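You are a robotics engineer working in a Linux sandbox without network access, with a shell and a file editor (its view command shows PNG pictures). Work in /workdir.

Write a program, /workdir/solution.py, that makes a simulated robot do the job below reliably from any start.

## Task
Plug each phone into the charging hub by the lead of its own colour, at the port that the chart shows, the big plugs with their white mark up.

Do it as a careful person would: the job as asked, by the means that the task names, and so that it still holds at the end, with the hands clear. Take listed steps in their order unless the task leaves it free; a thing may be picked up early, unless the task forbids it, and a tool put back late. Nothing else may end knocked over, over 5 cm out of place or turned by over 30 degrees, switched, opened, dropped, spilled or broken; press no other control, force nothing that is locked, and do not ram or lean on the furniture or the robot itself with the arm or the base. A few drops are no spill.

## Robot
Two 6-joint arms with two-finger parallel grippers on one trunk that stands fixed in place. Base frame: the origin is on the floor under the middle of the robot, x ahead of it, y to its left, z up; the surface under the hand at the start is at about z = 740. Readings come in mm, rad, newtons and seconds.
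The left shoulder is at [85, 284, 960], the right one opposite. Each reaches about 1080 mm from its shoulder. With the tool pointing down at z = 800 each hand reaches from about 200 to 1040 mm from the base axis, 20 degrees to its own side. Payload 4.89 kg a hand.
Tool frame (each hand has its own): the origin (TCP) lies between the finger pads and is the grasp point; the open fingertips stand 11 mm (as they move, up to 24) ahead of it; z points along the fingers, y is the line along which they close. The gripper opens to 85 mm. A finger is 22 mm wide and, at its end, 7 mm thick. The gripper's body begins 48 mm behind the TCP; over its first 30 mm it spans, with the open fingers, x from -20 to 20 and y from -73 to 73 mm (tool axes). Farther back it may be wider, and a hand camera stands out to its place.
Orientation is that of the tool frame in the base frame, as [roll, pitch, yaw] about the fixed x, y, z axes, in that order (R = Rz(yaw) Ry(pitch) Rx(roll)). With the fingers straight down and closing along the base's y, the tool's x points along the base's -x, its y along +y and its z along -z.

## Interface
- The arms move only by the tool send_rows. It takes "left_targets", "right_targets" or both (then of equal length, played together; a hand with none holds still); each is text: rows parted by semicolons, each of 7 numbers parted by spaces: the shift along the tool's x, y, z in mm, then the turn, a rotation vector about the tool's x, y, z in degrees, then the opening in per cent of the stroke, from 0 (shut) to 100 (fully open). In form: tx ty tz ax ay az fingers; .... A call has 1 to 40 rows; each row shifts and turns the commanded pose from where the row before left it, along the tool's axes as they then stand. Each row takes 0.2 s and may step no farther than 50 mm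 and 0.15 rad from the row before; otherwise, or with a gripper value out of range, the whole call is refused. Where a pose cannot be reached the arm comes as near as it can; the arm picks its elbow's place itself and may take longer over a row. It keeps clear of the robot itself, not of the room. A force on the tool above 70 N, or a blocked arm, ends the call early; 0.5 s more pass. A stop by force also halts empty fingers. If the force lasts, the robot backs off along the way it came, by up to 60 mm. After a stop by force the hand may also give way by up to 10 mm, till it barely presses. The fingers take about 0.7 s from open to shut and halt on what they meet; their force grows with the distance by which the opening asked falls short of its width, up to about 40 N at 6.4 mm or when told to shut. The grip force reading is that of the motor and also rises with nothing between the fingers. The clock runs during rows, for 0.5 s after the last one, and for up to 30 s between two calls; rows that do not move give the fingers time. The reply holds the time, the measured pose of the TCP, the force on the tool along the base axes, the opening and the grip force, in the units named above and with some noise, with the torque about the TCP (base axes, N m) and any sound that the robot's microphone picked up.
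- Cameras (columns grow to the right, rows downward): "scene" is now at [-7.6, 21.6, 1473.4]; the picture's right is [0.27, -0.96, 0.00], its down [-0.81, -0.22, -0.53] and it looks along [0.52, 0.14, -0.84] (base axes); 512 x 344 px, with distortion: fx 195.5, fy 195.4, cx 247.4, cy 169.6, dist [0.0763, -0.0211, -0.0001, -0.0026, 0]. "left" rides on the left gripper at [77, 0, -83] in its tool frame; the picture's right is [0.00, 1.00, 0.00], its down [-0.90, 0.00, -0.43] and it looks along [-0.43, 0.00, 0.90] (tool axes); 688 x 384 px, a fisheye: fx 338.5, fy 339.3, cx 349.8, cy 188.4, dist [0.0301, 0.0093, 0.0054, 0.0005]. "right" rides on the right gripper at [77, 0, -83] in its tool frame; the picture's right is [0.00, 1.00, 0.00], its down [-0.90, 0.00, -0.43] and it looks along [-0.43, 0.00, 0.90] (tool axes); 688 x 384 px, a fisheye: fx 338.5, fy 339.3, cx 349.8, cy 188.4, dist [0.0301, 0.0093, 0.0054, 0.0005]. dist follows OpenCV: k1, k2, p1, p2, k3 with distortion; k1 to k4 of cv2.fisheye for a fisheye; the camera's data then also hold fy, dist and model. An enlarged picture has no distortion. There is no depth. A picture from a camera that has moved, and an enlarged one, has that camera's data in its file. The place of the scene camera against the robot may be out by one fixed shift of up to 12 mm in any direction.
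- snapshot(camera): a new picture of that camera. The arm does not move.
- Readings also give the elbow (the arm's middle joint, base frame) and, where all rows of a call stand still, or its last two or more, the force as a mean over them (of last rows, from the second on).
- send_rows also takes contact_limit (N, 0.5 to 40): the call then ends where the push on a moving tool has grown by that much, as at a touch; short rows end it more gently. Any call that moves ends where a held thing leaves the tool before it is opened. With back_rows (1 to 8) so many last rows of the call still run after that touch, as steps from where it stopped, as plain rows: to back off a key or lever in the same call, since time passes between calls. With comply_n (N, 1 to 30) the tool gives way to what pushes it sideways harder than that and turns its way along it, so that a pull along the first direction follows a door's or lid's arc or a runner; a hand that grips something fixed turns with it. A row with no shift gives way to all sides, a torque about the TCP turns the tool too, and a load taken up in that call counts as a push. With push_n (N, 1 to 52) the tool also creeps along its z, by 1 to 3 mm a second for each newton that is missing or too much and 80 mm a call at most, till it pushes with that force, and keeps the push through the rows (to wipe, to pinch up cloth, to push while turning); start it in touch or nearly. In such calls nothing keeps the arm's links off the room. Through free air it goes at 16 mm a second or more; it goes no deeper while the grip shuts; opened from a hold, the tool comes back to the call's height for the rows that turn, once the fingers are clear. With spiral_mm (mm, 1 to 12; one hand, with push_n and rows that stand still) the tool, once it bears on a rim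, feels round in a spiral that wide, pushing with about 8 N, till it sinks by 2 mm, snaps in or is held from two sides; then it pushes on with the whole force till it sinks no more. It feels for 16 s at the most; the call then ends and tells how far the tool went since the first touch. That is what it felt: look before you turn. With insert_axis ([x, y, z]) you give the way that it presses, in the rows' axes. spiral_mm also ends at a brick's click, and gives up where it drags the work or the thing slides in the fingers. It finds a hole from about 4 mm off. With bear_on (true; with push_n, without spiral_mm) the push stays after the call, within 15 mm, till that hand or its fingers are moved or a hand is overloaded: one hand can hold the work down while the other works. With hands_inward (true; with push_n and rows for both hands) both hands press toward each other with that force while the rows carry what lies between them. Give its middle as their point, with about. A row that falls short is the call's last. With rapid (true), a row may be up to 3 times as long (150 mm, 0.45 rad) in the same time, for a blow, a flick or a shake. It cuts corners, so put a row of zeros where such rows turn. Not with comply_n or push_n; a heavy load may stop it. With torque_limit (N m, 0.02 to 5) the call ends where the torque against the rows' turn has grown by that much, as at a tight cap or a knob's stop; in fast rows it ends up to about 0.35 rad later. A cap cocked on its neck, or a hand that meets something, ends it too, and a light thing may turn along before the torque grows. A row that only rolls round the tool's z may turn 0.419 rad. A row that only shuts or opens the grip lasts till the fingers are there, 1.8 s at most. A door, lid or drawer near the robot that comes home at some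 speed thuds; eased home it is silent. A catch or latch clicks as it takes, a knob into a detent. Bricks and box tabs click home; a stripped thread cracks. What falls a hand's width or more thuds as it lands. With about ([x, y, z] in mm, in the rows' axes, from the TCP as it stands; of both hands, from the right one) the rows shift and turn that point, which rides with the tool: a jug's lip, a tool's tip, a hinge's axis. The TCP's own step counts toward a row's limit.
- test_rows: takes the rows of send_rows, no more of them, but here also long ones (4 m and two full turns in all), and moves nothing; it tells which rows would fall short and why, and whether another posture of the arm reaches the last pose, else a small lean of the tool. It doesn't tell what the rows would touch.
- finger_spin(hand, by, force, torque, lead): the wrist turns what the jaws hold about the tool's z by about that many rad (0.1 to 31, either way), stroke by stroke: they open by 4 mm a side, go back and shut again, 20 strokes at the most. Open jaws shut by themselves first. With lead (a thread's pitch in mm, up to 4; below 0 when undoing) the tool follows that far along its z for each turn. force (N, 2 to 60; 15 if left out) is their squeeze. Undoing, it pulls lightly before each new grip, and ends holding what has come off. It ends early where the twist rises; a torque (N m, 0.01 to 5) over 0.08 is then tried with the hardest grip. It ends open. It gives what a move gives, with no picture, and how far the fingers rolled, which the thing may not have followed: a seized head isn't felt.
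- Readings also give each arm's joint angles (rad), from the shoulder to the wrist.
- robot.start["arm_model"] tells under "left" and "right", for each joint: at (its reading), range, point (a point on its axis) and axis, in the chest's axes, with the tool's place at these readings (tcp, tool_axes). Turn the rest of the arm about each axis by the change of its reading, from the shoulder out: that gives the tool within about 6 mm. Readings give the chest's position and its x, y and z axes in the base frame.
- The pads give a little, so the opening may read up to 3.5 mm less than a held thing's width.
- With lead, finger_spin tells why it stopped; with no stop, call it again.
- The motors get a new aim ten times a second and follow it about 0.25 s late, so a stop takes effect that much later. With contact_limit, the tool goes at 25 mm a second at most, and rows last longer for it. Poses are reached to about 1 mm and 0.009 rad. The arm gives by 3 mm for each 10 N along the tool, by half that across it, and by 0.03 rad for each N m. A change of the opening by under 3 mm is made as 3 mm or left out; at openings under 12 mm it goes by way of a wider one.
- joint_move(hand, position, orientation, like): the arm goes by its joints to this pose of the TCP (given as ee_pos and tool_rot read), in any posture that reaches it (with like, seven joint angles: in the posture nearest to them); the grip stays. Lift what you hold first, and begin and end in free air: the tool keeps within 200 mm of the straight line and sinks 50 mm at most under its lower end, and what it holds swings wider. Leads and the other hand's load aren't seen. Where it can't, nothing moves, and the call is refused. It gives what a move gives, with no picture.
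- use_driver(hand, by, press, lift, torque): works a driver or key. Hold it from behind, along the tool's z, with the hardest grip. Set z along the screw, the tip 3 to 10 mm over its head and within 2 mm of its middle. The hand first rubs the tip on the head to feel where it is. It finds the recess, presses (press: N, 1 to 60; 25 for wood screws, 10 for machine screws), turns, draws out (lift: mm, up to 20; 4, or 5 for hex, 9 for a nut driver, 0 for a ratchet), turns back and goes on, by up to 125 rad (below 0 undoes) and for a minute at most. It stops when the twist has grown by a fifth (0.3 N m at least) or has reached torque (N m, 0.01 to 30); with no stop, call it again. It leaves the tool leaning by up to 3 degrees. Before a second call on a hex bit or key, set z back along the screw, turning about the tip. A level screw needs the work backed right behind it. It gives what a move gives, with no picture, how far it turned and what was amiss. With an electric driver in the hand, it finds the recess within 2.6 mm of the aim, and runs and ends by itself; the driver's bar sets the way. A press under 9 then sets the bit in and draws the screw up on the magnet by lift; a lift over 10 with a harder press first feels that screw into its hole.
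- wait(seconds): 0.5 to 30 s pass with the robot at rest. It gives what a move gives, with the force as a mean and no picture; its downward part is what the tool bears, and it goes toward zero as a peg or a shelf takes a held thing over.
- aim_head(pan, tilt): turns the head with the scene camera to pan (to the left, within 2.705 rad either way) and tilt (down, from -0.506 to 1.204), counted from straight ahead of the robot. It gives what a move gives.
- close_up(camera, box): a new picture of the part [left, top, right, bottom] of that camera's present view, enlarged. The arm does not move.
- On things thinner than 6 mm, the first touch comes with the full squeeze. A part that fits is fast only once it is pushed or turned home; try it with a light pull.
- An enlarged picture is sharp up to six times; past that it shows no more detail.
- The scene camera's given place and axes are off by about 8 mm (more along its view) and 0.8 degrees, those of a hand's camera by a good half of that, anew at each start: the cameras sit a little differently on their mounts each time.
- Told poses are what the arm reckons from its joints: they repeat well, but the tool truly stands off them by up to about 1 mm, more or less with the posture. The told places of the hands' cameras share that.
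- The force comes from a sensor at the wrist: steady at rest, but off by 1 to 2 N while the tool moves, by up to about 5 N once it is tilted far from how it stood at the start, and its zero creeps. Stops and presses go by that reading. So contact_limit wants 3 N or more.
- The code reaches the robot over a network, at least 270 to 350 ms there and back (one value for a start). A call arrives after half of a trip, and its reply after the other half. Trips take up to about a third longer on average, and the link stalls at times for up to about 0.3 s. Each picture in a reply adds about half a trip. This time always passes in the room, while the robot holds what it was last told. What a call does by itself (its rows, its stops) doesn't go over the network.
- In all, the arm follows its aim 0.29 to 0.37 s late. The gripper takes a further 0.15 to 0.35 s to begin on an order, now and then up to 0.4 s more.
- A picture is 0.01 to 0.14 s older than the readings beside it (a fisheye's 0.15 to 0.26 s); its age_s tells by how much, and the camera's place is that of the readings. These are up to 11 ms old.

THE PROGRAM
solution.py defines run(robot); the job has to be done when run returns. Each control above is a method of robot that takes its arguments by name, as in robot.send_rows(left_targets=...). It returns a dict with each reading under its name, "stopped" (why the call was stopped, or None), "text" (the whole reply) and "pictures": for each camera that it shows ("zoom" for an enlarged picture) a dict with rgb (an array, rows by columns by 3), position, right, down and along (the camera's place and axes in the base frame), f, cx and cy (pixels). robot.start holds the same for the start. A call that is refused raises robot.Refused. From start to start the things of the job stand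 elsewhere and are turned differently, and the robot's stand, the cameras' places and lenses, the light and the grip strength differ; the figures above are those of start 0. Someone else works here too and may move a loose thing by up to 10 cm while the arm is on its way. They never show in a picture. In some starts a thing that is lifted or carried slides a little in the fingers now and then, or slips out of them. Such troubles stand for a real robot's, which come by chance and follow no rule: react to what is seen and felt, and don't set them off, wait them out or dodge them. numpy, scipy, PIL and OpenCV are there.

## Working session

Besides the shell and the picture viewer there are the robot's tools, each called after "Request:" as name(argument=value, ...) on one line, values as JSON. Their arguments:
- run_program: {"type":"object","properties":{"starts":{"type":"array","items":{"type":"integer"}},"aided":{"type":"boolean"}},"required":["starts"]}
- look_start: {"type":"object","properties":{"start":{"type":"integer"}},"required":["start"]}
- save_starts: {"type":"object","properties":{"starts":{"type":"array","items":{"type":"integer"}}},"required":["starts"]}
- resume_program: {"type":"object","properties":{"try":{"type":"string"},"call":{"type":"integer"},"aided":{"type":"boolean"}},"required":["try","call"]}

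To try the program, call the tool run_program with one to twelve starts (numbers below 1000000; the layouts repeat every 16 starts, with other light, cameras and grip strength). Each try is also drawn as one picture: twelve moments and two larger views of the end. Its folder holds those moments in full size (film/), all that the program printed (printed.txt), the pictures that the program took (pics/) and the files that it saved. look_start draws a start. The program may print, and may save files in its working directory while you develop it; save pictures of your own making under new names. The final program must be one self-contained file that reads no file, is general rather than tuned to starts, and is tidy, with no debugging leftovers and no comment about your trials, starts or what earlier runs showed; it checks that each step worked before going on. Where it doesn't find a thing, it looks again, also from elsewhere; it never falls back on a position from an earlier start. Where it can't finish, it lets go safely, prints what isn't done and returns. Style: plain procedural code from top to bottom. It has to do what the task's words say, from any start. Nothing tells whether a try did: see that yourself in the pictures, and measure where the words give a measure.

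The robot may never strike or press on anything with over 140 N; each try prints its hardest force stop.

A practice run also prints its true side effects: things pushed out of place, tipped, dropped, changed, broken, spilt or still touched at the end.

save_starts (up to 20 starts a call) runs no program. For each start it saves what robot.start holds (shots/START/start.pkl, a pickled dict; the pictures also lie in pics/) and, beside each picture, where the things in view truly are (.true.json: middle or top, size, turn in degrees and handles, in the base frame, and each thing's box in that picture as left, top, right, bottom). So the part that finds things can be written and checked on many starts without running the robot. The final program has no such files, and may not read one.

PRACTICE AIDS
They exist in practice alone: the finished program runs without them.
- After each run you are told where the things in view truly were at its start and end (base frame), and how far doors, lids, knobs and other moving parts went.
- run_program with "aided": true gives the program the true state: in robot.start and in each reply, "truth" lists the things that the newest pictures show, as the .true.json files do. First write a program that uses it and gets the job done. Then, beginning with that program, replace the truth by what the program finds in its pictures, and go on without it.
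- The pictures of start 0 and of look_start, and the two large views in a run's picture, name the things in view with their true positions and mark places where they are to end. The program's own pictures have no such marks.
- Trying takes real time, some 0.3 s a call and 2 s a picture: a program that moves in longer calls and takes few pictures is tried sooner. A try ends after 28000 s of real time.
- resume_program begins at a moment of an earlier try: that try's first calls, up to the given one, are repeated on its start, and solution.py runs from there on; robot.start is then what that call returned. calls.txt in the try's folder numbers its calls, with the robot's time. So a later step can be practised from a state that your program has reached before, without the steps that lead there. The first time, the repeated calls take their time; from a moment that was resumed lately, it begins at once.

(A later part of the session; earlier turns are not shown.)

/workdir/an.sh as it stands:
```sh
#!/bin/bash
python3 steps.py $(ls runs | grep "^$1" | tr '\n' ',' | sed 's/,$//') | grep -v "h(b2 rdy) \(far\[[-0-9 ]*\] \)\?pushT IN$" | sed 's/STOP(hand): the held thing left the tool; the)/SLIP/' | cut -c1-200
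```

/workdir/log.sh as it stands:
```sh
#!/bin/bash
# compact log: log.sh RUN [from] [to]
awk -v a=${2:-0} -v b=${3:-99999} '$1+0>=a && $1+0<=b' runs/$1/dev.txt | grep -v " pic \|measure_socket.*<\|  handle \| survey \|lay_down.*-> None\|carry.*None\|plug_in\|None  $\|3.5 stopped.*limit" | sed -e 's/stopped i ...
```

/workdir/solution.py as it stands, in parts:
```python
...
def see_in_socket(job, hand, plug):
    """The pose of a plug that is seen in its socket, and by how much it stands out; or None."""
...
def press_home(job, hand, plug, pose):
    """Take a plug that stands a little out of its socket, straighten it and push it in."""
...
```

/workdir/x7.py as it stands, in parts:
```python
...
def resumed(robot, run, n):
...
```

Request:
run_program(starts=[208,209,210,211,212,213,214,215,216,217,218,219])

```text
start 208: the program ran to its end; ended at 1095 s after 459 calls; force stops 0; side effects: none; picture: runs/038_start208/film.png
truly, at the start (base frame, mm): red lead middle [412.0, 190.0, 744.0]; big red plug middle [515.0, 245.0, 745.0], turned -83.0 degrees; small red plug middle [528.0, 160.0, 745.0], turned -84.0 degrees; yellow lead middle [488.0, -110.0, 742.0]; big yellow plug middle [607.0, -95.0, 744.0], turned -105.0 degrees; small yellow plug middle [583.0, -182.0, 744.0], turned -105.0 degrees; blue lead middle [418.0, 316.0, 742.0]; big blue plug middle [494.0, 409.0, 744.0], turned -61.0 degrees; small blue plug middle [537.0, 330.0, 744.0], turned -61.0 degrees; orange lead middle [467.0, 189.0, 743.0]; big orange plug middle [584.0, 163.0, 744.0], turned -126.0 degrees; small orange plug middle [530.0, 89.0, 744.0], turned -123.0 degrees; purple lead middle [355.0, -21.0, 742.0]; big purple plug middle [442.0, 60.0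, 744.0], turned -69.0 degrees; small purple plug middle [474.0, -24.0, 744.0], turned -69.0 degrees
truly, at the end (base frame, mm): red lead middle [534.0, 243.0, 771.0]; big red plug middle [617.0, 136.0, 773.0], turned -91.0 degrees; small red plug middle [617.0, 340.0, 772.0], turned -89.0 degrees; yellow lead middle [535.0, 148.0, 757.0]; big yellow plug middle [617.0, 64.0, 772.0], turned -90.0 degrees; small yellow plug middle [617.0, 250.0, 772.0], turned -89.0 degrees; blue lead middle [519.0, 65.0, 758.0]; big blue plug middle [617.0, 172.0, 772.0], turned -90.0 degrees; small blue plug middle [617.0, -50.0, 772.0], turned -90.0 degrees; orange lead middle [523.0, -15.0, 755.0]; big orange plug middle [617.0, 100.0, 772.0], turned -90.0 degrees; small orange plug middle [617.0, -140.0, 772.0], turned -91.0 degrees; purple lead middle [526.0, -100.0, 755.0]; big purple plug middle [617.0, 28.0, 772.0], turned -89.0 degrees; small purple plug middle [617.0, -230.0, 772.0], turned -91.0 degrees; boxed phone middle [485.0, -567.0, 748.0], turned 0.0 degrees
Chart: red 2, orange 3, yellow 4, blue 1, purple 5
All ten plugs are in.
time 1094.5 seated 10 tries {'red': 3}

start 209: the program ran to its end; ended at 990 s after 426 calls; force stops 0; side effects: none; picture: runs/038_start209/film.png
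truly, at the start (base frame, mm): red lead middle [406.0, 54.0, 742.0]; big red plug middle [523.0, 75.0, 744.0], turned -102.0 degrees; small red plug middle [505.0, -13.0, 744.0], turned -102.0 degrees; yellow lead middle [342.0, -385.0, 742.0]; big yellow plug middle [453.0, -340.0, 744.0], turned -90.0 degrees; small yellow plug middle [453.0, -430.0, 744.0], turned -90.0 degrees; blue lead middle [325.0, 180.0, 742.0]; big blue plug middle [428.0, 240.0, 744.0], turned -82.0 degrees; small blue plug middle [440.0, 151.0, 744.0], turned -82.0 degrees; orange lead middle [382.0, -59.0, 742.0]; big orange plug middle [501.0, -59.0, 744.0], turned -112.0 degrees; small orange plug middle [467.0, -142.0, 744.0], turned -112.0 degrees; purple lead middle [394.0, -239.0, 742.0]; big purple plug middle [508.0, -201.0, 744.0], turned -94.0 degrees; small purple plug middle [501.0, -291.0, 744.0], turned -94.0 degrees; cable packet middle [585.0, -722.0, 750.0], turned -2.0 degrees
truly, at the end (base frame, mm): red lead middle [481.0, 95.0, 770.0]; big red plug middle [567.0, -13.0, 772.0], turned -91.0 degrees; small red plug middle [567.0, 190.0, 772.0], turned -89.0 degrees; yellow lead middle [485.0, -2.0, 758.0]; big yellow plug middle [567.0, -85.0, 772.0], turned -90.0 degrees; small yellow plug middle [567.0, 100.0, 772.0], turned -88.0 degrees; blue lead middle [469.0, -87.0, 757.0]; big blue plug middle [567.0, 22.0, 772.0], turned -89.0 degrees; small blue plug middle [567.0, -200.0, 773.0], turned -90.0 degrees; orange lead middle [472.0, -170.0, 754.0]; big orange plug middle [567.0, -50.0, 772.0], turned -89.0 degrees; small orange plug middle [567.0, -289.0, 772.0], turned -91.0 degrees; purple lead middle [476.0, -250.0, 757.0]; big purple plug middle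 [567.0, -122.0, 772.0], turned -90.0 degrees; small purple plug middle [567.0, -380.0, 772.0], turned -90.0 degrees; boxed phone middle [435.0, -717.0, 748.0], turned 0.0 degrees
Chart: red 2, orange 3, yellow 4, blue 1, purple 5
All ten plugs are in.
time 990.3 seated 10 tries {}

start 210: the program ran to its end; ended at 1052 s after 428 calls; force stops 0; side effects: none; picture: runs/038_start210/film.png
truly, at the start (base frame, mm): red lead middle [428.0, 98.0, 742.0]; big red plug middle [545.0, 124.0, 744.0], turned -99.0 degrees; small red plug middle [530.0, 35.0, 744.0], turned -99.0 degrees; yellow lead middle [409.0, -285.0, 743.0]; big yellow plug middle [525.0, -311.0, 745.0], turned -124.0 degrees; small yellow plug middle [474.0, -385.0, 744.0], turned -124.0 degrees; blue lead middle [383.0, 290.0, 742.0]; big blue plug middle [499.0, 263.0, 744.0], turned -125.0 degrees; small blue plug middle [447.0, 190.0, 744.0], turned -125.0 degrees; orange lead middle [382.0, -113.0, 742.0]; big orange plug middle [444.0, -11.0, 744.0], turned -53.0 degrees; small orange plug middle [498.0, -83.0, 744.0], turned -53.0 degrees; purple lead middle [420.0, -259.0, 744.0]; big purple plug middle [506.0, -177.0, 744.0], turned -70.0 degrees; small purple plug middle [541.0, -262.0, 744.0], turned -69.0 degrees
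truly, at the end (base frame, mm): red lead middle [478.0, 139.0, 770.0]; big red plug middle [567.0, 36.0, 772.0], turned -91.0 degrees; small red plug middle [567.0, 240.0, 772.0], turned -89.0 degrees; yellow lead middle [484.0, 46.0, 758.0]; big yellow plug middle [567.0, -36.0, 772.0], turned -91.0 degrees; small yellow plug middle [567.0, 150.0, 772.0], turned -89.0 degrees; blue lead middle [469.0, -37.0, 757.0]; big blue plug middle [567.0, 72.0, 772.0], turned -90.0 degrees; small blue plug middle [567.0, -150.0, 772.0], turned -90.0 degrees; orange lead middle [473.0, -121.0, 753.0]; big orange plug middle [567.0, 0.0, 772.0], turned -89.0 degrees; small orange plug middle [567.0, -240.0, 772.0], turned -91.0 degrees; purple lead middle [475.0, -201.0, 758.0]; big purple plug middle [567.0, -72.0, 772.0], turned -89.0 degrees; small purple plug middle [567.0, -330.0, 772.0], turned -91.0 degrees; boxed phone middle [435.0, -667.0, 748.0], turned 0.0 degrees
Chart: red 2, orange 3, yellow 4, blue 1, purple 5
All ten plugs are in.
time 1052.1 seated 10 tries {}

start 211: the program ran to its end; ended at 1011 s after 429 calls; force stops 0; side effects: none; picture: runs/038_start211/film.png
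truly, at the start (base frame, mm): red lead middle [293.0, 137.0, 742.0]; big red plug middle [407.0, 172.0, 744.0], turned -95.0 degrees; small red plug middle [399.0, 82.0, 744.0], turned -95.0 degrees; yellow lead middle [293.0, -168.0, 744.0]; big yellow plug middle [411.0, -144.0, 744.0], turned -100.0 degrees; small yellow plug middle [394.0, -232.0, 744.0], turned -101.0 degrees; blue lead middle [383.0, 250.0, 742.0]; big blue plug middle [494.0, 295.0, 744.0], turned -90.0 degrees; small blue plug middle [493.0, 205.0, 744.0], turned -90.0 degrees; orange lead middle [345.0, 38.0, 742.0]; big orange plug middle [467.0, 61.0, 744.0], turned -107.0 degrees; small orange plug middle [440.0, -25.0, 744.0], turned -107.0 degrees; purple lead middle [354.0, -131.0, 742.0]; big purple plug middle [467.0, -91.0, 744.0], turned -93.0 degrees; small purple plug middle [462.0, -181.0, 744.0], turned -93.0 degrees
truly, at the end (base frame, mm): red lead middle [426.0, 189.0, 770.0]; big red plug middle [517.0, 86.0, 772.0], turned -90.0 degrees; small red plug middle [517.0, 290.0, 772.0], turned -90.0 degrees; yellow lead middle [436.0, 96.0, 759.0]; big yellow plug middle [517.0, 14.0, 772.0], turned -91.0 degrees; small yellow plug middle [517.0, 199.0, 772.0], turned -88.0 degrees; blue lead middle [419.0, 11.0, 755.0]; big blue plug middle [517.0, 122.0, 772.0], turned -90.0 degrees; small blue plug middle [517.0, -100.0, 772.0], turned -91.0 degrees; orange lead middle [422.0, -74.0, 755.0]; big orange plug middle [517.0, 50.0, 772.0], turned -90.0 degrees; small orange plug middle [517.0, -190.0, 772.0], turned -91.0 degrees; purple lead middle [426.0, -151.0, 758.0]; big purple plug middle [517.0, -22.0, 772.0], turned -90.0 degrees; small purple plug middle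 [517.0, -280.0, 772.0], turned -90.0 degrees; boxed phone middle [385.0, -617.0, 748.0], turned 0.0 degrees
Chart: red 2, orange 3, yellow 4, blue 1, purple 5
All ten plugs are in.
time 1010.9 seated 10 tries {}

start 212: the program ran to its end; ended at 1047 s after 452 calls; force stops 0; side effects: none; picture: runs/038_start212/film.png
truly, at the start (base frame, mm): red lead middle [334.0, 161.0, 742.0]; big red plug middle [452.0, 141.0, 744.0], turned -122.0 degrees; small red plug middle [404.0, 64.0, 744.0], turned -122.0 degrees; yellow lead middle [380.0, -276.0, 742.0]; big yellow plug middle [498.0, -295.0, 744.0], turned -121.0 degrees; small yellow plug middle [451.0, -372.0, 744.0], turned -121.0 degrees; blue lead middle [315.0, 306.0, 742.0]; big blue plug middle [433.0, 289.0, 744.0], turned -120.0 degrees; small blue plug middle [387.0, 211.0, 744.0], turned -120.0 degrees; orange lead middle [282.0, -33.0, 744.0]; big orange plug middle [427.0, -1.0, 744.0], turned -94.0 degrees; small orange plug middle [336.0, -142.0, 745.0], turned -120.0 degrees; purple lead middle [284.0, -126.0, 742.0]; big purple plug middle [371.0, -40.0, 744.0], turned -70.0 degrees; small purple plug middle [404.0, -135.0, 744.0], turned -70.0 degrees
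truly, at the end (base frame, mm): red lead middle [431.0, 144.0, 770.0]; big red plug middle [517.0, 37.0, 772.0], turned -92.0 degrees; small red plug middle [517.0, 240.0, 772.0], turned -89.0 degrees; yellow lead middle [437.0, 48.0, 759.0]; big yellow plug middle [517.0, -35.0, 772.0], turned -91.0 degrees; small yellow plug middle [516.0, 149.0, 772.0], turned -86.0 degrees; blue lead middle [418.0, -37.0, 757.0]; big blue plug middle [517.0, 72.0, 772.0], turned -90.0 degrees; small blue plug middle [517.0, -149.0, 772.0], turned -91.0 degrees; orange lead middle [422.0, -118.0, 754.0]; big orange plug middle [517.0, 0.0, 772.0], turned -88.0 degrees; small orange plug middle [517.0, -239.0, 772.0], turned -91.0 degrees; purple lead middle [426.0, -199.0, 757.0]; big purple plug middle [517.0, -72.0, 772.0], turned -89.0 degrees; small purple plug middle [517.0, -329.0, 772.0], turned -91.0 degrees; boxed phone middle [385.0, -667.0, 748.0], turned 0.0 degrees
Chart: red 2, orange 3, yellow 4, blue 1, purple 5
All ten plugs are in.
time 1046.6 seated 10 tries {}

start 213: the program ran to its end; ended at 1160 s after 501 calls; force stops 0; side effects: none; picture: runs/038_start213/film.png
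truly, at the start (base frame, mm): red lead middle [315.0, 139.0, 742.0]; big red plug middle [421.0, 193.0, 744.0], turned -85.0 degrees; small red plug middle [429.0, 103.0, 744.0], turned -85.0 degrees; yellow lead middle [300.0, -300.0, 742.0]; big yellow plug middle [416.0, -270.0, 744.0], turned -98.0 degrees; small yellow plug middle [403.0, -360.0, 744.0], turned -98.0 degrees; blue lead middle [317.0, 269.0, 742.0]; big blue plug middle [424.0, 322.0, 744.0], turned -86.0 degrees; small blue plug middle [430.0, 232.0, 744.0], turned -86.0 degrees; orange lead middle [336.0, 36.0, 742.0]; big orange plug middle [454.0, 66.0, 744.0], turned -97.0 degrees; small orange plug middle [437.0, -23.0, 744.0], turned -95.0 degrees; purple lead middle [264.0, -37.0, 743.0]; big purple plug middle [377.0, -2.0, 745.0], turned -97.0 degrees; small purple plug middle [372.0, -94.0, 744.0], turned -96.0 degrees
truly, at the end (base frame, mm): red lead middle [427.0, 186.0, 770.0]; big red plug middle [517.0, 86.0, 772.0], turned -90.0 degrees; small red plug middle [517.0, 290.0, 772.0], turned -90.0 degrees; yellow lead middle [436.0, 101.0, 758.0]; big yellow plug middle [517.0, 14.0, 772.0], turned -91.0 degrees; small yellow plug middle [517.0, 200.0, 772.0], turned -89.0 degrees; blue lead middle [419.0, 13.0, 757.0]; big blue plug middle [517.0, 122.0, 772.0], turned -90.0 degrees; small blue plug middle [517.0, -100.0, 772.0], turned -90.0 degrees; orange lead middle [423.0, -73.0, 754.0]; big orange plug middle [517.0, 50.0, 772.0], turned -90.0 degrees; small orange plug middle [517.0, -190.0, 772.0], turned -91.0 degrees; purple lead middle [426.0, -150.0, 755.0]; big purple plug middle [517.0, -22.0, 772.0], turned -90.0 degrees; small purple plug middle [517.0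, -280.0, 772.0], turned -90.0 degrees; boxed phone middle [385.0, -617.0, 748.0], turned 0.0 degrees
Chart: red 2, orange 3, yellow 4, blue 1, purple 5
All ten plugs are in.
time 1159.8 seated 10 tries {'pur': 5}

start 214: the program ran to its end; ended at 1035 s after 452 calls; force stops 0; side effects: none; picture: runs/038_start214/film.png
truly, at the start (base frame, mm): red lead middle [346.0, 28.0, 742.0]; big red plug middle [455.0, 77.0, 744.0], turned -88.0 degrees; small red plug middle [458.0, -13.0, 744.0], turned -88.0 degrees; yellow lead middle [378.0, -443.0, 742.0]; big yellow plug middle [482.0, -384.0, 744.0], turned -82.0 degrees; small yellow plug middle [494.0, -473.0, 744.0], turned -82.0 degrees; blue lead middle [404.0, 228.0, 742.0]; big blue plug middle [523.0, 241.0, 744.0], turned -106.0 degrees; small blue plug middle [498.0, 155.0, 744.0], turned -106.0 degrees; orange lead middle [343.0, -67.0, 742.0]; big orange plug middle [472.0, -46.0, 744.0], turned -93.0 degrees; small orange plug middle [433.0, -120.0, 744.0], turned -94.0 degrees; purple lead middle [381.0, -185.0, 742.0]; big purple plug middle [499.0, -207.0, 744.0], turned -119.0 degrees; small purple plug middle [449.0, -282.0, 744.0], turned -123.0 degrees; cable packet middle [585.0, -722.0, 750.0], turned -2.0 degrees
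truly, at the end (base frame, mm): red lead middle [477.0, 84.0, 770.0]; big red plug middle [567.0, -13.0, 772.0], turned -91.0 degrees; small red plug middle [567.0, 190.0, 772.0], turned -89.0 degrees; yellow lead middle [485.0, -1.0, 758.0]; big yellow plug middle [567.0, -86.0, 772.0], turned -90.0 degrees; small yellow plug middle [567.0, 100.0, 772.0], turned -89.0 degrees; blue lead middle [469.0, -87.0, 757.0]; big blue plug middle [567.0, 22.0, 772.0], turned -89.0 degrees; small blue plug middle [567.0, -200.0, 772.0], turned -90.0 degrees; orange lead middle [473.0, -170.0, 754.0]; big orange plug middle [567.0, -50.0, 772.0], turned -89.0 degrees; small orange plug middle [567.0, -290.0, 772.0], turned -91.0 degrees; purple lead middle [476.0, -250.0, 758.0]; big purple plug middle [567.0, -122.0, 772.0], turned -90.0 degrees; small purple plug middle [567.0, -380.0, 773.0], turned -90.0 degrees; boxed phone middle [435.0, -717.0, 748.0], turned 0.0 degrees
Chart: red 2, orange 3, yellow 4, blue 1, purple 5
All ten plugs are in.
time 1034.5 seated 10 tries {'pur': 3}

start 215: the program ran to its end; ended at 998 s after 430 calls; force stops 0; side effects: none; picture: runs/038_start215/film.png
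truly, at the start (base frame, mm): red lead middle [354.0, 238.0, 742.0]; big red plug middle [472.0, 216.0, 744.0], turned -123.0 degrees; small red plug middle [423.0, 140.0, 744.0], turned -123.0 degrees; yellow lead middle [284.0, -120.0, 739.0]; big yellow plug middle [393.0, -70.0, 744.0], turned -88.0 degrees; small yellow plug middle [395.0, -164.0, 745.0], turned -88.0 degrees; blue lead middle [414.0, 294.0, 742.0]; big blue plug middle [497.0, 324.0, 744.0], turned -66.0 degrees; small blue plug middle [534.0, 242.0, 744.0], turned -66.0 degrees; orange lead middle [379.0, 91.0, 742.0]; big orange plug middle [502.0, 108.0, 744.0], turned -110.0 degrees; small orange plug middle [472.0, 23.0, 744.0], turned -110.0 degrees; purple lead middle [430.0, -178.0, 742.0]; big purple plug middle [529.0, -111.0, 744.0], turned -78.0 degrees; small purple plug middle [547.0, -199.0, 744.0], turned -78.0 degrees
truly, at the end (base frame, mm): red lead middle [480.0, 245.0, 771.0]; big red plug middle [567.0, 136.0, 772.0], turned -90.0 degrees; small red plug middle [567.0, 340.0, 772.0], turned -90.0 degrees; yellow lead middle [477.0, 154.0, 771.0]; big yellow plug middle [567.0, 64.0, 772.0], turned -90.0 degrees; small yellow plug middle [567.0, 250.0, 772.0], turned -90.0 degrees; blue lead middle [475.0, 80.0, 756.0]; big blue plug middle [567.0, 172.0, 772.0], turned -90.0 degrees; small blue plug middle [567.0, -50.0, 772.0], turned -90.0 degrees; orange lead middle [472.0, -23.0, 755.0]; big orange plug middle [567.0, 100.0, 772.0], turned -90.0 degrees; small orange plug middle [567.0, -140.0, 772.0], turned -90.0 degrees; purple lead middle [476.0, -100.0, 755.0]; big purple plug middle [567.0, 28.0, 772.0], turned -90.0 degrees; small purple plug middle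 [567.0, -230.0, 772.0], turned -90.0 degrees; boxed phone middle [435.0, -567.0, 748.0], turned 0.0 degrees
Chart: red 2, orange 3, yellow 4, blue 1, purple 5
All ten plugs are in.
time 997.9 seated 10 tries {}

start 216: the program ran to its end; ended at 983 s after 429 calls; force stops 0; side effects: none; picture: runs/038_start216/film.png
truly, at the start (base frame, mm): red lead middle [301.0, 54.0, 745.0]; big red plug middle [411.0, 106.0, 744.0], turned -87.0 degrees; small red plug middle [412.0, 15.0, 745.0], turned -84.0 degrees; yellow lead middle [358.0, -292.0, 742.0]; big yellow plug middle [466.0, -240.0, 744.0], turned -86.0 degrees; small yellow plug middle [472.0, -330.0, 744.0], turned -86.0 degrees; blue lead middle [375.0, 307.0, 742.0]; big blue plug middle [493.0, 326.0, 744.0], turned -103.0 degrees; small blue plug middle [472.0, 238.0, 744.0], turned -103.0 degrees; orange lead middle [371.0, -20.0, 744.0]; big orange plug middle [480.0, 27.0, 744.0], turned -90.0 degrees; small orange plug middle [483.0, -63.0, 744.0], turned -90.0 degrees; purple lead middle [365.0, -41.0, 742.0]; big purple plug middle [498.0, -22.0, 744.0], turned -95.0 degrees; small purple plug middle [448.0, -104.0, 744.0], turned -100.0 degrees
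truly, at the end (base frame, mm): red lead middle [429.0, 186.0, 770.0]; big red plug middle [517.0, 86.0, 772.0], turned -90.0 degrees; small red plug middle [517.0, 290.0, 772.0], turned -89.0 degrees; yellow lead middle [436.0, 102.0, 758.0]; big yellow plug middle [517.0, 14.0, 772.0], turned -90.0 degrees; small yellow plug middle [517.0, 200.0, 772.0], turned -89.0 degrees; blue lead middle [419.0, 12.0, 757.0]; big blue plug middle [517.0, 122.0, 772.0], turned -90.0 degrees; small blue plug middle [517.0, -100.0, 772.0], turned -90.0 degrees; orange lead middle [423.0, -68.0, 754.0]; big orange plug middle [517.0, 50.0, 772.0], turned -90.0 degrees; small orange plug middle [517.0, -190.0, 772.0], turned -90.0 degrees; purple lead middle [426.0, -150.0, 757.0]; big purple plug middle [517.0, -22.0, 772.0], turned -90.0 degrees; small purple plug middle [517.0, -280.0, 772.0], turned -90.0 degrees; boxed phone middle [385.0, -617.0, 748.0], turned 0.0 degrees
Chart: red 2, orange 3, yellow 4, blue 1, purple 5
All ten plugs are in.
time 983.2 seated 10 tries {}

start 217: the program ran to its end; ended at 1047 s after 436 calls; force stops 0; side effects: none; picture: runs/038_start217/film.png
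truly, at the start (base frame, mm): red lead middle [292.0, 158.0, 742.0]; big red plug middle [409.0, 185.0, 744.0], turned -99.0 degrees; small red plug middle [394.0, 96.0, 744.0], turned -99.0 degrees; yellow lead middle [306.0, -171.0, 744.0]; big yellow plug middle [416.0, -141.0, 744.0], turned -103.0 degrees; small yellow plug middle [414.0, -236.0, 744.0], turned -101.0 degrees; blue lead middle [381.0, 307.0, 742.0]; big blue plug middle [479.0, 376.0, 744.0], turned -77.0 degrees; small blue plug middle [498.0, 288.0, 744.0], turned -77.0 degrees; orange lead middle [370.0, 115.0, 743.0]; big orange plug middle [486.0, 146.0, 744.0], turned -97.0 degrees; small orange plug middle [475.0, 57.0, 744.0], turned -97.0 degrees; purple lead middle [271.0, -76.0, 742.0]; big purple plug middle [387.0, -71.0, 744.0], turned -110.0 degrees; small purple plug middle [359.0, -164.0, 744.0], turned -112.0 degrees
truly, at the end (base frame, mm): red lead middle [430.0, 186.0, 770.0]; big red plug middle [517.0, 87.0, 773.0], turned -91.0 degrees; small red plug middle [517.0, 290.0, 772.0], turned -89.0 degrees; yellow lead middle [436.0, 100.0, 755.0]; big yellow plug middle [517.0, 14.0, 772.0], turned -90.0 degrees; small yellow plug middle [516.0, 200.0, 772.0], turned -88.0 degrees; blue lead middle [419.0, 14.0, 756.0]; big blue plug middle [517.0, 122.0, 772.0], turned -90.0 degrees; small blue plug middle [517.0, -100.0, 772.0], turned -90.0 degrees; orange lead middle [423.0, -66.0, 755.0]; big orange plug middle [517.0, 50.0, 772.0], turned -90.0 degrees; small orange plug middle [517.0, -190.0, 772.0], turned -90.0 degrees; purple lead middle [426.0, -150.0, 755.0]; big purple plug middle [517.0, -22.0, 772.0], turned -90.0 degrees; small purple plug middle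 [517.0, -280.0, 772.0], turned -90.0 degrees; boxed phone middle [385.0, -617.0, 748.0], turned 0.0 degrees
Chart: red 2, orange 3, yellow 4, blue 1, purple 5
All ten plugs are in.
time 1046.5 seated 10 tries {}

start 218: the program ran to its end; ended at 1056 s after 456 calls; force stops 0; side effects: none; picture: runs/038_start218/film.png
truly, at the start (base frame, mm): red lead middle [298.0, 113.0, 744.0]; big red plug middle [420.0, 100.0, 745.0], turned -119.0 degrees; small red plug middle [365.0, 12.0, 745.0], turned -121.0 degrees; yellow lead middle [260.0, -218.0, 742.0]; big yellow plug middle [380.0, -213.0, 744.0], turned -110.0 degrees; small yellow plug middle [349.0, -298.0, 744.0], turned -110.0 degrees; blue lead middle [351.0, 182.0, 743.0]; big blue plug middle [411.0, 285.0, 744.0], turned -52.0 degrees; small blue plug middle [466.0, 214.0, 744.0], turned -52.0 degrees; orange lead middle [353.0, 6.0, 742.0]; big orange plug middle [465.0, 47.0, 744.0], turned -92.0 degrees; small orange plug middle [462.0, -43.0, 744.0], turned -92.0 degrees; purple lead middle [282.0, -113.0, 742.0]; big purple plug middle [391.0, -63.0, 744.0], turned -87.0 degrees; small purple plug middle [395.0, -153.0, 744.0], turned -87.0 degrees; cable packet middle [535.0, -622.0, 750.0], turned -2.0 degrees
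truly, at the end (base frame, mm): red lead middle [422.0, 178.0, 767.0]; big red plug middle [517.0, 86.0, 772.0], turned -90.0 degrees; small red plug middle [517.0, 290.0, 772.0], turned -90.0 degrees; yellow lead middle [439.0, 113.0, 768.0]; big yellow plug middle [517.0, 15.0, 772.0], turned -91.0 degrees; small yellow plug middle [517.0, 200.0, 772.0], turned -89.0 degrees; blue lead middle [419.0, 10.0, 755.0]; big blue plug middle [517.0, 122.0, 772.0], turned -89.0 degrees; small blue plug middle [517.0, -99.0, 772.0], turned -91.0 degrees; orange lead middle [424.0, -61.0, 757.0]; big orange plug middle [517.0, 50.0, 772.0], turned -89.0 degrees; small orange plug middle [517.0, -189.0, 772.0], turned -91.0 degrees; purple lead middle [426.0, -151.0, 757.0]; big purple plug middle [517.0, -22.0, 772.0], turned -90.0 degrees; small purple plug middle [517.0, -280.0, 772.0], turned -91.0 degrees; boxed phone middle [385.0, -617.0, 748.0], turned 0.0 degrees
Chart: red 2, orange 3, yellow 4, blue 1, purple 5
All ten plugs are in.
time 1055.5 seated 10 tries {'red': 3}

start 219: the program ran to its end; ended at 1104 s after 498 calls; force stops 0; side effects: none; picture: runs/038_start219/film.png
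truly, at the start (base frame, mm): red lead middle [279.0, 133.0, 742.0]; big red plug middle [398.0, 150.0, 744.0], turned -104.0 degrees; small red plug middle [376.0, 63.0, 744.0], turned -104.0 degrees; yellow lead middle [376.0, -228.0, 742.0]; big yellow plug middle [480.0, -169.0, 744.0], turned -83.0 degrees; small yellow plug middle [491.0, -258.0, 744.0], turned -83.0 degrees; blue lead middle [304.0, 315.0, 742.0]; big blue plug middle [392.0, 395.0, 744.0], turned -70.0 degrees; small blue plug middle [423.0, 311.0, 744.0], turned -70.0 degrees; orange lead middle [367.0, -28.0, 742.0]; big orange plug middle [482.0, 4.0, 744.0], turned -96.0 degrees; small orange plug middle [472.0, -85.0, 744.0], turned -96.0 degrees; purple lead middle [292.0, -61.0, 743.0]; big purple plug middle [411.0, -57.0, 744.0], turned -110.0 degrees; small purple plug middle [380.0, -141.0, 744.0], turned -110.0 degrees
truly, at the end (base frame, mm): red lead middle [425.0, 231.0, 769.0]; big red plug middle [517.0, 136.0, 772.0], turned -90.0 degrees; small red plug middle [517.0, 340.0, 772.0], turned -90.0 degrees; yellow lead middle [424.0, 150.0, 769.0]; big yellow plug middle [517.0, 64.0, 772.0], turned -90.0 degrees; small yellow plug middle [517.0, 250.0, 772.0], turned -90.0 degrees; blue lead middle [419.0, 62.0, 755.0]; big blue plug middle [517.0, 172.0, 772.0], turned -90.0 degrees; small blue plug middle [517.0, -50.0, 772.0], turned -91.0 degrees; orange lead middle [422.0, -21.0, 756.0]; big orange plug middle [517.0, 100.0, 772.0], turned -89.0 degrees; small orange plug middle [517.0, -140.0, 772.0], turned -91.0 degrees; purple lead middle [427.0, -99.0, 756.0]; big purple plug middle [517.0, 28.0, 772.0], turned -89.0 degrees; small purple plug middle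 [517.0, -230.0, 772.0], turned -90.0 degrees; boxed phone middle [385.0, -567.0, 748.0], turned 0.0 degrees
Chart: red 2, orange 3, yellow 4, blue 1, purple 5
All ten plugs are in.
time 1103.5 seated 10 tries {'pur': 5}
```

```bash
cd /workdir && cp -r src src_v038 && ./an.sh 038
```

```text
== 038_start208
243 m2 red.b [-114 148 10] L:b z3 7 -2 0 h(b-2) far[-110 275 20] lay[-110 275 20]
== 038_start209
== 038_start210
== 038_start211
== 038_start212
456 m4 yel.b [-33 -300 -31] R:b z5 -32 0 0 h(b4 rdy) far[-145 -286 -76] pushT IN
== 038_start213
80 m0 pur.b [-152 -54 -10] R:b z5 -8 0 0 h(b25) NOGRIP
662 m7 pur.b [-129 -59 -10] R:b z5 -11 0 0 h(b25 bo42) NOGRIP
690 m8 pur.s [-158 -146 -10] R:s z4 -6 0 1 h(b16 bo38) far[-241 -90 75] lay[-103 -162 60]
== 038_start214
615 m6 pur.b [-81 -159 -30] R:b z5 -30 0 0 h(b2 rdy) far[-145 -322 -76] SLIP NOHANG
== 038_start215
== 038_start216
767 m8 blu.b [-36 279 -10] L:b z5 -13 0 0 h(b4 rdy) far[-210 -147 -90] pushT IN
== 038_start217
== 038_start218
748 m8 red.b [-69 126 -30] L:b z5 -27 0 0 h(b-16) far[-98 215 20] lay[-98 215 20]
== 038_start219
763 m9 pur.b [-112 -187 -30] R:NOTSEEN
791 m10 pur.b [-112 -187 -30] R:NOTSEEN
815 m11 pur.s [-150 -241 -20] R:s z4 -19 0 2 h(b2 rdy) far[-241 -102 75] lay[-103 -174 60]
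```

View /workdir/runs/038_start212/film.png

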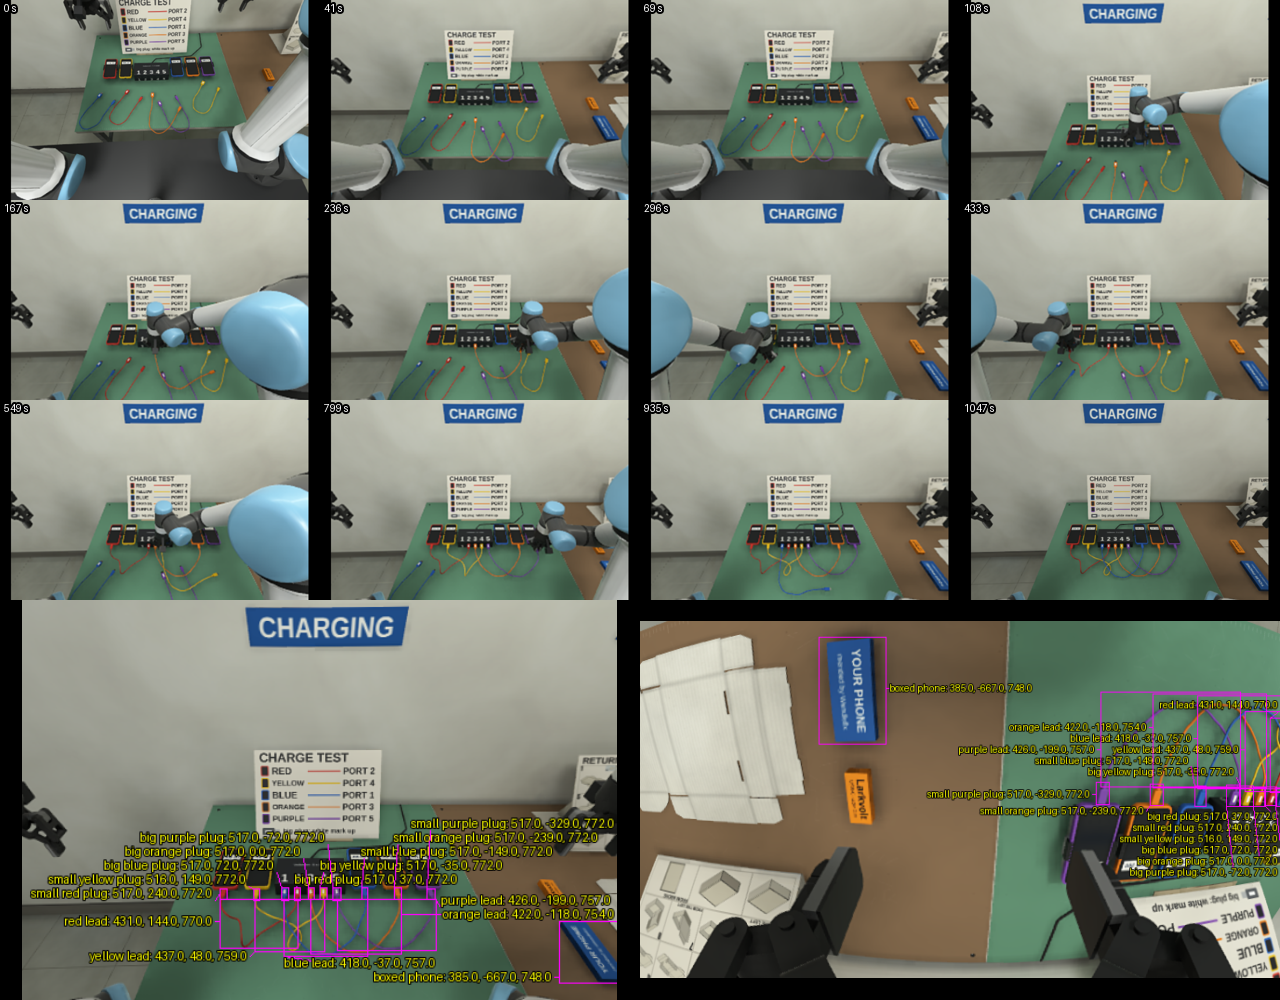

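```bash
cd /workdir && grep -n "yellow small" runs/038_start212/dev.txt | tail -20; grep -n -B3 "see_in_socket (left (yellow small\|see_in_socket (right (yellow small" runs/038_start212/dev.txt | tail -20; ./log.sh 038_start219 745 815 170; ls runs/038_start212/pics | tail -5
```

```text
198: 567.1 >> handle ((yellow small) <[-152.  -293.     4.5] [-70.7  -0.    0. ]>)
203: 580.5    measure_socket (right (yellow small)) -> <[ -3.  149.8  33.1] [-1.2 -0.   0. ]>
208: 589.7    choose_hold ((yellow small)) -> {pose:<[-148.3 -290.     4.5] [-72.3  -0.   -0. ]>, opening:20.04, depth:6.60, width:13.00, turn:0, back:2.50, ready:True, clutter:0.00, back_out:0.00}
213: 605.5    grip (right (yellow small)) -> <[-2.7  0.  20.9] [ 0. -0.  0.]>
216: 629.8    held_pose (right (yellow small)) -> <[-2.6 -0.2 20.9] [0.  0.3 0. ]>
221: 644.3    push_home (right (yellow small)) -> True
222: 644.3    plug_in (right (yellow small)) -> True
224: 653.6    see_in_socket (right (yellow small)) -> (<[-14.  150.5  33.3] [-0.5 -0.2 -0.1]> 0.00)
225: 653.6    is_seated (right (yellow small)) -> True
226: 653.6    handle ((yellow small)) -> right
376:1016.3    see_in_socket (right (yellow small)) -> (<[-13.8 149.3  33.1] [ 3.1 -0.  -0.1]> 0.00)
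377:1016.3    is_seated (right (yellow small)) -> True
221- 644.3    push_home (right (yellow small)) -> True
222- 644.3    plug_in (right (yellow small)) -> True
223- 653.6        pic 88
224: 653.6    see_in_socket (right (yellow small)) -> (<[-14.  150.5  33.3] [-0.5 -0.2 -0.1]> 0.00)
--
373-1013.3    see_in_socket (right (orange big)) -> (<[-12.7  -0.2  32.4] [ 0.9 -0.4 -0.3]> 0.00)
374-1013.3    is_seated (right (orange big)) -> True
375-1016.3        pic 140
376:1016.3    see_in_socket (right (yellow small)) -> (<[-13.8 149.3  33.1] [ 3.1 -0.  -0.1]> 0.00)
 746.2 mv r [-13 -148.9 53.6] err [-11.1 -0.5 -0.5] F [-3.3 -0.2 0.4] w 12.8 26 r14: limit ['heard: snap']
 746.2 push_home R -> True
 754.8 see_in_socket R -> (<[-12.1 -149.4 32.5] [-0.1 0 0.1]> 0.00)
 754.8 is_seated R -> True
 758.5 crossings y/r b/r b/y o/y
 763.2 crossings y/r b/r b/o b/y o/y o/p
 763.2 >> handle ((purple big) <[-112 -187 4.5] [-29.9 -0 0]>)
 763.2 can_reach (left) -> False
 763.2 can_reach (right) -> True
 786.7 inspect (right purple) -> None
 791.8 crossings o/r y/r b/r b/o b/y o/y o/p
 791.8 >> handle ((purple big) <[-112 -187 4.5] [-29.9 -0 0]>)
 791.8 can_reach (left) -> False
 791.8 can_reach (right) -> True
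 810.1 inspect (right purple) -> None
500_zoom.png
501_zoom.json
501_zoom.png
502_zoom.json
502_zoom.png
```

```bash
cd /workdir && cat pics.py tile.py; grep -n "pic\|inspect" runs/038_start219/dev.txt | awk '$2>760 && $2<815 || $1~/:/ && 0' | head -20; sed -n '/ 763.2 >> handle/,/ 815/p' runs/038_start219/dev.txt | grep pic
```

```text
import sys,glob,cv2,pickle,numpy as np
from tile import tile
def files(run): return sorted(glob.glob('runs/%s/pics/*_zoom.png'%run),key=lambda f:int(f.split('/')[-1].split('_')[0]))
def load(run):
    G={};exec(''.join(open(f).read() for f in sorted(glob.glob('src/[a-y]_*.py'))),G)
    D=pickle.load(open('runs/%s/dev.pkl'%run,'rb'));F=files(run)
    def view(i):
        d=D['views'][i];rgb=cv2.imread(F[i])[...,::-1];A=d['told'][1]
        v=G['view_of']({'rgb':rgb,'position':d['told'][0],'right':A[:,0],'down':A[:,1],'along':A[:,2],'f':d['f'],'cx':d['centre'][0],'cy':d['centre'][1]},np.zeros(6))
        v['pose']=d['pose'];v['tool']=d['tool'];v['width']=d['width'];return v
    return G,D,view
if __name__=='__main__':
    run=sys.argv[1];F=files(run);ims=[]
    for a in sys.argv[4:]:
        i=cv2.imread(F[int(a)]);cv2.putText(i,a,(5,30),0,1.1,(0,255,255),2);ims.append(i)
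    tile(ims,int(sys.argv[2]),'v/a.png',int(sys.argv[3]))
import cv2,sys,numpy as np
def tile(ims,cols,out,size=None):
    if size: ims=[cv2.resize(i,(size,int(i.shape[0]*size/i.shape[1])),interpolation=cv2.INTER_AREA) for i in ims]
    H=max(i.shape[0] for i in ims);W=max(i.shape[1] for i in ims)
    rows=(len(ims)+cols-1)//cols
    o=np.zeros((rows*H,cols*W,3),np.uint8)
    for k,i in enumerate(ims):
        if i.ndim==2: i=cv2.cvtColor(i,cv2.COLOR_GRAY2BGR)
        o[k//cols*H:k//cols*H+i.shape[0],k%cols*W:k%cols*W+i.shape[1]]=i
    cv2.imwrite(out,o)
if __name__=='__main__':
    cols=int(sys.argv[1]);size=int(sys.argv[2])
    ims=[]
    for f in sys.argv[3:]:
        i=cv2.imread(f)
        cv2.putText(i,f.split('/')[-1][:-4],(5,18),0,0.6,(0,255,255),2)
        ims.append(i)
    tile(ims,cols,'v/a.png',size or None)
292: 763.2        pic 107
293: 763.2        pic 108
294: 763.2        pic 109
300: 769.6        pic 110
301: 772.3        pic 111
303: 775.2        pic 112
304: 775.2        pic 113
305: 778.5        pic 114
306: 782.8        pic 115
307: 786.7        pic 116
308: 786.7    inspect (right purple) -> None
310: 791.8        pic 117
311: 791.8        pic 118
312: 791.8        pic 119
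319: 798.7        pic 120
320: 798.7        pic 121
321: 801.9        pic 122
322: 806.2        pic 123
323: 810.1        pic 124
324: 810.1    inspect (right purple) -> None
 769.6        pic 110
 772.3        pic 111
 775.2        pic 112
 775.2        pic 113
 778.5        pic 114
 782.8        pic 115
 786.7        pic 116
 791.8        pic 117
 791.8        pic 118
 791.8        pic 119
 798.7        pic 120
 798.7        pic 121
 801.9        pic 122
 806.2        pic 123
 810.1        pic 124
 815.1        pic 125
```

```bash
cd /workdir && python3 pics.py 038_start212 3 420 88 140 && cp v/a.png v/b.png && python3 pics.py 038_start219 3 420 112 113 114 115 116 109
```

```text
(no output)
```

View /workdir/v/b.png

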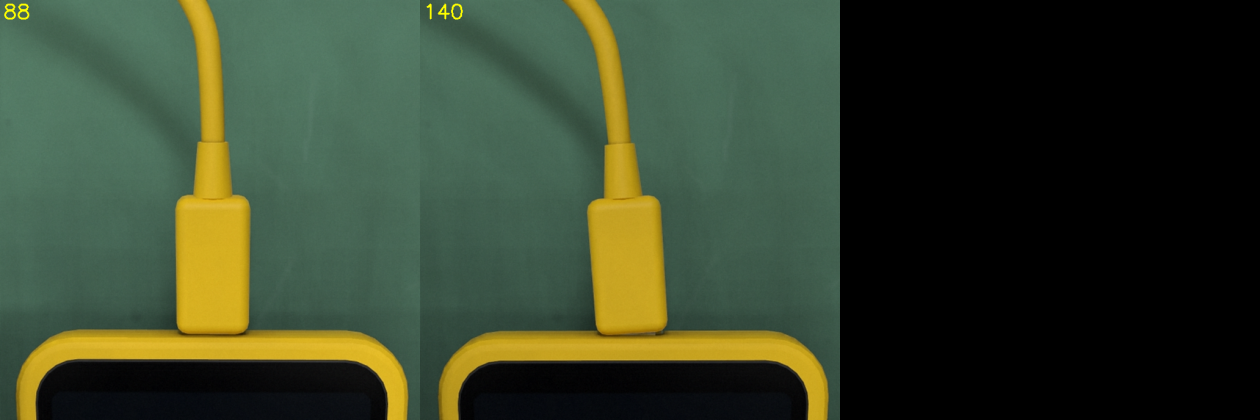

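View /workdir/v/a.png

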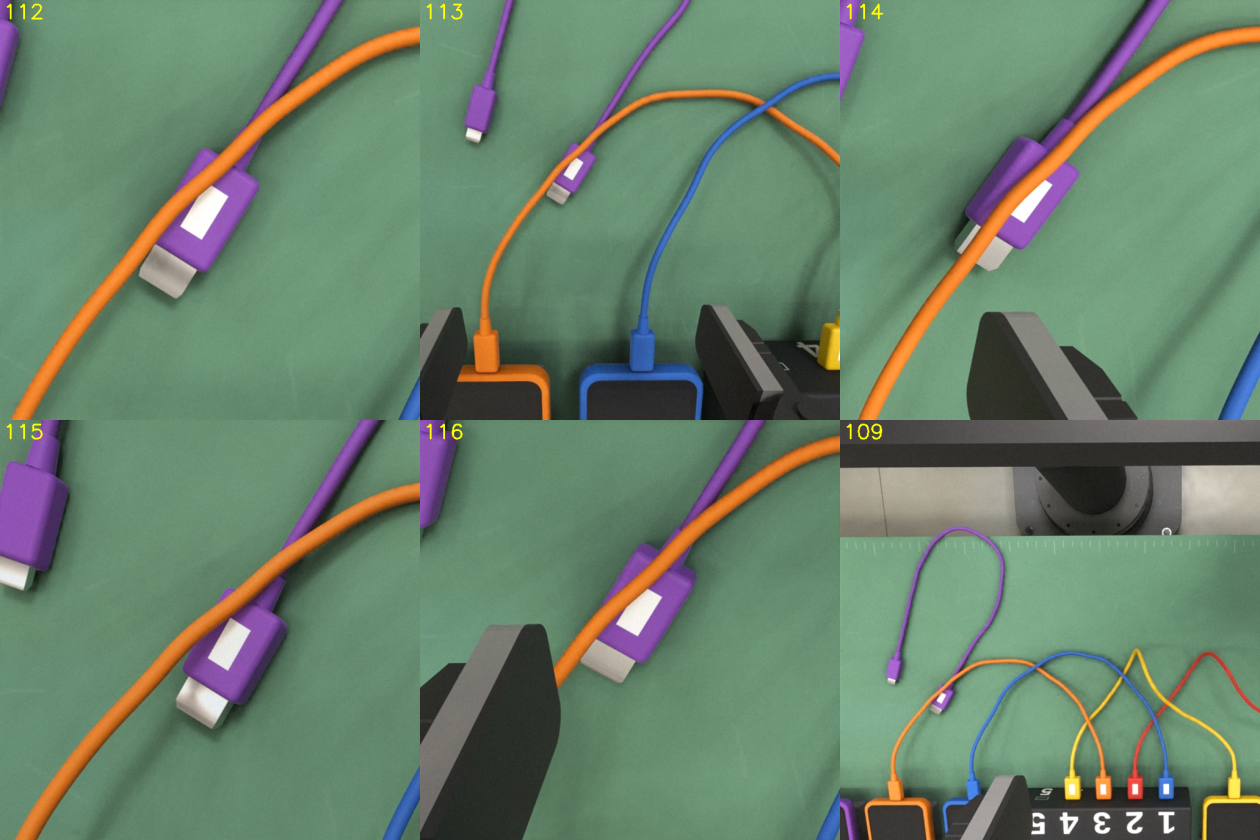

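```bash
cd /workdir && grep -n "heard" runs/038_start212/dev.txt | cut -c1-160 | grep -v snap; cat x7.py; python3 - <<'EOF'
import glob,re,numpy as np
out=[]
for f in sorted(glob.glob('runs/03[1-8]_*/dev.txt')):
    for l in open(f):
        m=re.search(r'see_in_socket \((\w+) \((\w+) (\w+)\)\) -> \(<\[([^\]]*)\] \[([^\]]*)\]> ([-\d.]+)',l)
        if m:
            a=[float(x) for x in m.group(5).split()]
            out.append((abs(a[0]),f.split('/')[1],l.split()[0],m.group(2),m.group(3),a,m.group(6)))
out.sort(reverse=True)
print(len(out),np.percentile([o[0] for o in out],[50,90,99]))
for o in out[:12]:print(o)
EOF
```

```text
# ================= experiment: go on with a resumed try for some steps
import os as _os
START = int(_os.getcwd().split("start")[-1])
CASES = eval(open("/workdir/cases.txt").read())
def resumed(robot, run, n):
    D = _pickle.load(open("/workdir/runs/%s/dev.pkl" % run, "rb"))
    S = _pickle.load(open("/workdir/runs/%s/state_%02d.pkl" % (run, n), "rb"))
    robot.start["pictures"] = _pickle.load(open("/workdir/shots/%s/start.pkl" % run.split("start")[1], "rb"))["pictures"]
    job = new_job(robot)
    for k in ("row", "sockets", "mount", "measured", "camera"):
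        job[k] = D[k]
    for k in ("loose", "seated", "tries", "faults"):
        job[k] = S[k]
    job["working"] = max(HANDS, key=lambda h: -abs(tool_pose(robot.start, h)[0][1]))
    return job
_handle7 = handle
def handle(job, *a):
    if job["steps"] == 0:
        raise Stuck("enough")
    job["steps"] -= 1
    return _handle7(job, *a)
def _run(robot):
    run, n, steps = CASES[START]
    job = resumed(robot, run, n)
    job["steps"] = steps
    try:
        plug_all(job)
    except Stuck:
        pass
485 [0.3   1.2   2.348]
(4.1, '034_start1014', '1135.0', 'blue', 'big', [4.1, -0.9, 0.2], '1.00')
(3.9, '034_start154', '703.5', 'orange', 'big', [3.9, -2.3, 0.1], '0.65')
(3.5, '034_start1014', '2111.2', 'orange', 'big', [3.5, 0.3, -0.0], '0.78')
(3.1, '038_start212', '1016.3', 'yellow', 'small', [3.1, -0.0, -0.1], '0.00')
(2.6, '038_start212', '1026.6', 'red', 'big', [-2.6, 0.0, -0.5], '0.08')
(2.3, '034_start154', '1140.7', 'red', 'small', [2.3, 0.2, -0.4], '0.00')
(2.2, '034_start160', '1060.5', 'yellow', 'small', [2.2, 0.4, -0.5], '0.00')
(2.2, '034_start1009', '1574.7', 'red', 'small', [2.2, 0.2, 0.0], '0.19')
(2.1, '038_start211', '993.6', 'yellow', 'small', [2.1, 0.1, -0.2], '0.00')
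(2.0, '034_start154', '735.6', 'red', 'small', [2.0, 0.1, -0.2], '0.00')
(1.9, '038_start217', '1029.2', 'yellow', 'small', [1.9, 0.0, -0.1], '0.00')
(1.9, '034_start2013', '1260.7', 'blue', 'small', [-1.9, 0.2, -0.1], '0.00')
```

Request:
save_starts(starts=[212])

```text
shots/212: start.pkl, pics/000_scene.true.json, pics/000_right.true.json, pics/000_left.true.json
```

```bash
cd /workdir && tail -4 runs/038_start212/calls.txt | cut -c1-150; ls runs/038_start212/state_*; cat > x10.py <<'EOF'

def _run(robot):
    job = resumed(robot, "038_start212", 10)
    plug = "yellow", "small"
    hand = job["seated"].pop(plug)
    seen = see_in_socket(job, hand, plug)
    press_home(job, hand, plug, seen[0])
    seen = see_in_socket(job, hand, plug)
    robot.wait(seconds=20)
    seen = see_in_socket(job, hand, plug)
    job["seated"][plug] = hand
EOF
cat src/[a-z]_*.py x7.py x10.py > solution.py
```

```text
449 1040.9 s close_up
450 1041.6 s close_up
451 1042.2 s close_up
452 1046.6 s send_rows
runs/038_start212/state_00.pkl
runs/038_start212/state_01.pkl
runs/038_start212/state_02.pkl
runs/038_start212/state_03.pkl
runs/038_start212/state_04.pkl
runs/038_start212/state_05.pkl
runs/038_start212/state_06.pkl
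runs/038_start212/state_07.pkl
runs/038_start212/state_08.pkl
runs/038_start212/state_09.pkl
runs/038_start212/state_10.pkl
```

Request:
resume_program(try="038_start212", call=452)

```text
start 212: the program ran to its end; ended at 1113 s after 26 calls; force stops 0; side effects: none; picture: runs/040_start212/film.png
truly, at the start (base frame, mm): red lead middle [334.0, 161.0, 742.0]; big red plug middle [452.0, 141.0, 744.0], turned -122.0 degrees; small red plug middle [404.0, 64.0, 744.0], turned -122.0 degrees; yellow lead middle [380.0, -276.0, 742.0]; big yellow plug middle [498.0, -295.0, 744.0], turned -121.0 degrees; small yellow plug middle [451.0, -372.0, 744.0], turned -121.0 degrees; blue lead middle [315.0, 306.0, 742.0]; big blue plug middle [433.0, 289.0, 744.0], turned -120.0 degrees; small blue plug middle [387.0, 211.0, 744.0], turned -120.0 degrees; orange lead middle [282.0, -33.0, 744.0]; big orange plug middle [427.0, -1.0, 744.0], turned -94.0 degrees; small orange plug middle [336.0, -142.0, 745.0], turned -120.0 degrees; purple lead middle [284.0, -126.0, 742.0]; big purple plug middle [371.0, -40.0, 744.0], turned -70.0 degrees; small purple plug middle [404.0, -135.0, 744.0], turned -70.0 degrees
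truly, at the end (base frame, mm): red lead middle [431.0, 145.0, 770.0]; big red plug middle [517.0, 37.0, 772.0], turned -92.0 degrees; small red plug middle [517.0, 240.0, 772.0], turned -89.0 degrees; yellow lead middle [437.0, 50.0, 759.0]; big yellow plug middle [517.0, -35.0, 772.0], turned -91.0 degrees; small yellow plug middle [517.0, 150.0, 773.0], turned -90.0 degrees; blue lead middle [418.0, -37.0, 757.0]; big blue plug middle [517.0, 72.0, 772.0], turned -90.0 degrees; small blue plug middle [517.0, -149.0, 772.0], turned -91.0 degrees; orange lead middle [422.0, -118.0, 754.0]; big orange plug middle [517.0, 0.0, 772.0], turned -88.0 degrees; small orange plug middle [517.0, -239.0, 772.0], turned -91.0 degrees; purple lead middle [426.0, -199.0, 757.0]; big purple plug middle [517.0, -72.0, 772.0], turned -89.0 degrees; small purple plug middle [517.0, -329.0, 772.0], turned -91.0 degrees; boxed phone middle [385.0, -667.0, 748.0], turned 0.0 degrees
time 1112.9 seated 10 tries {}
```

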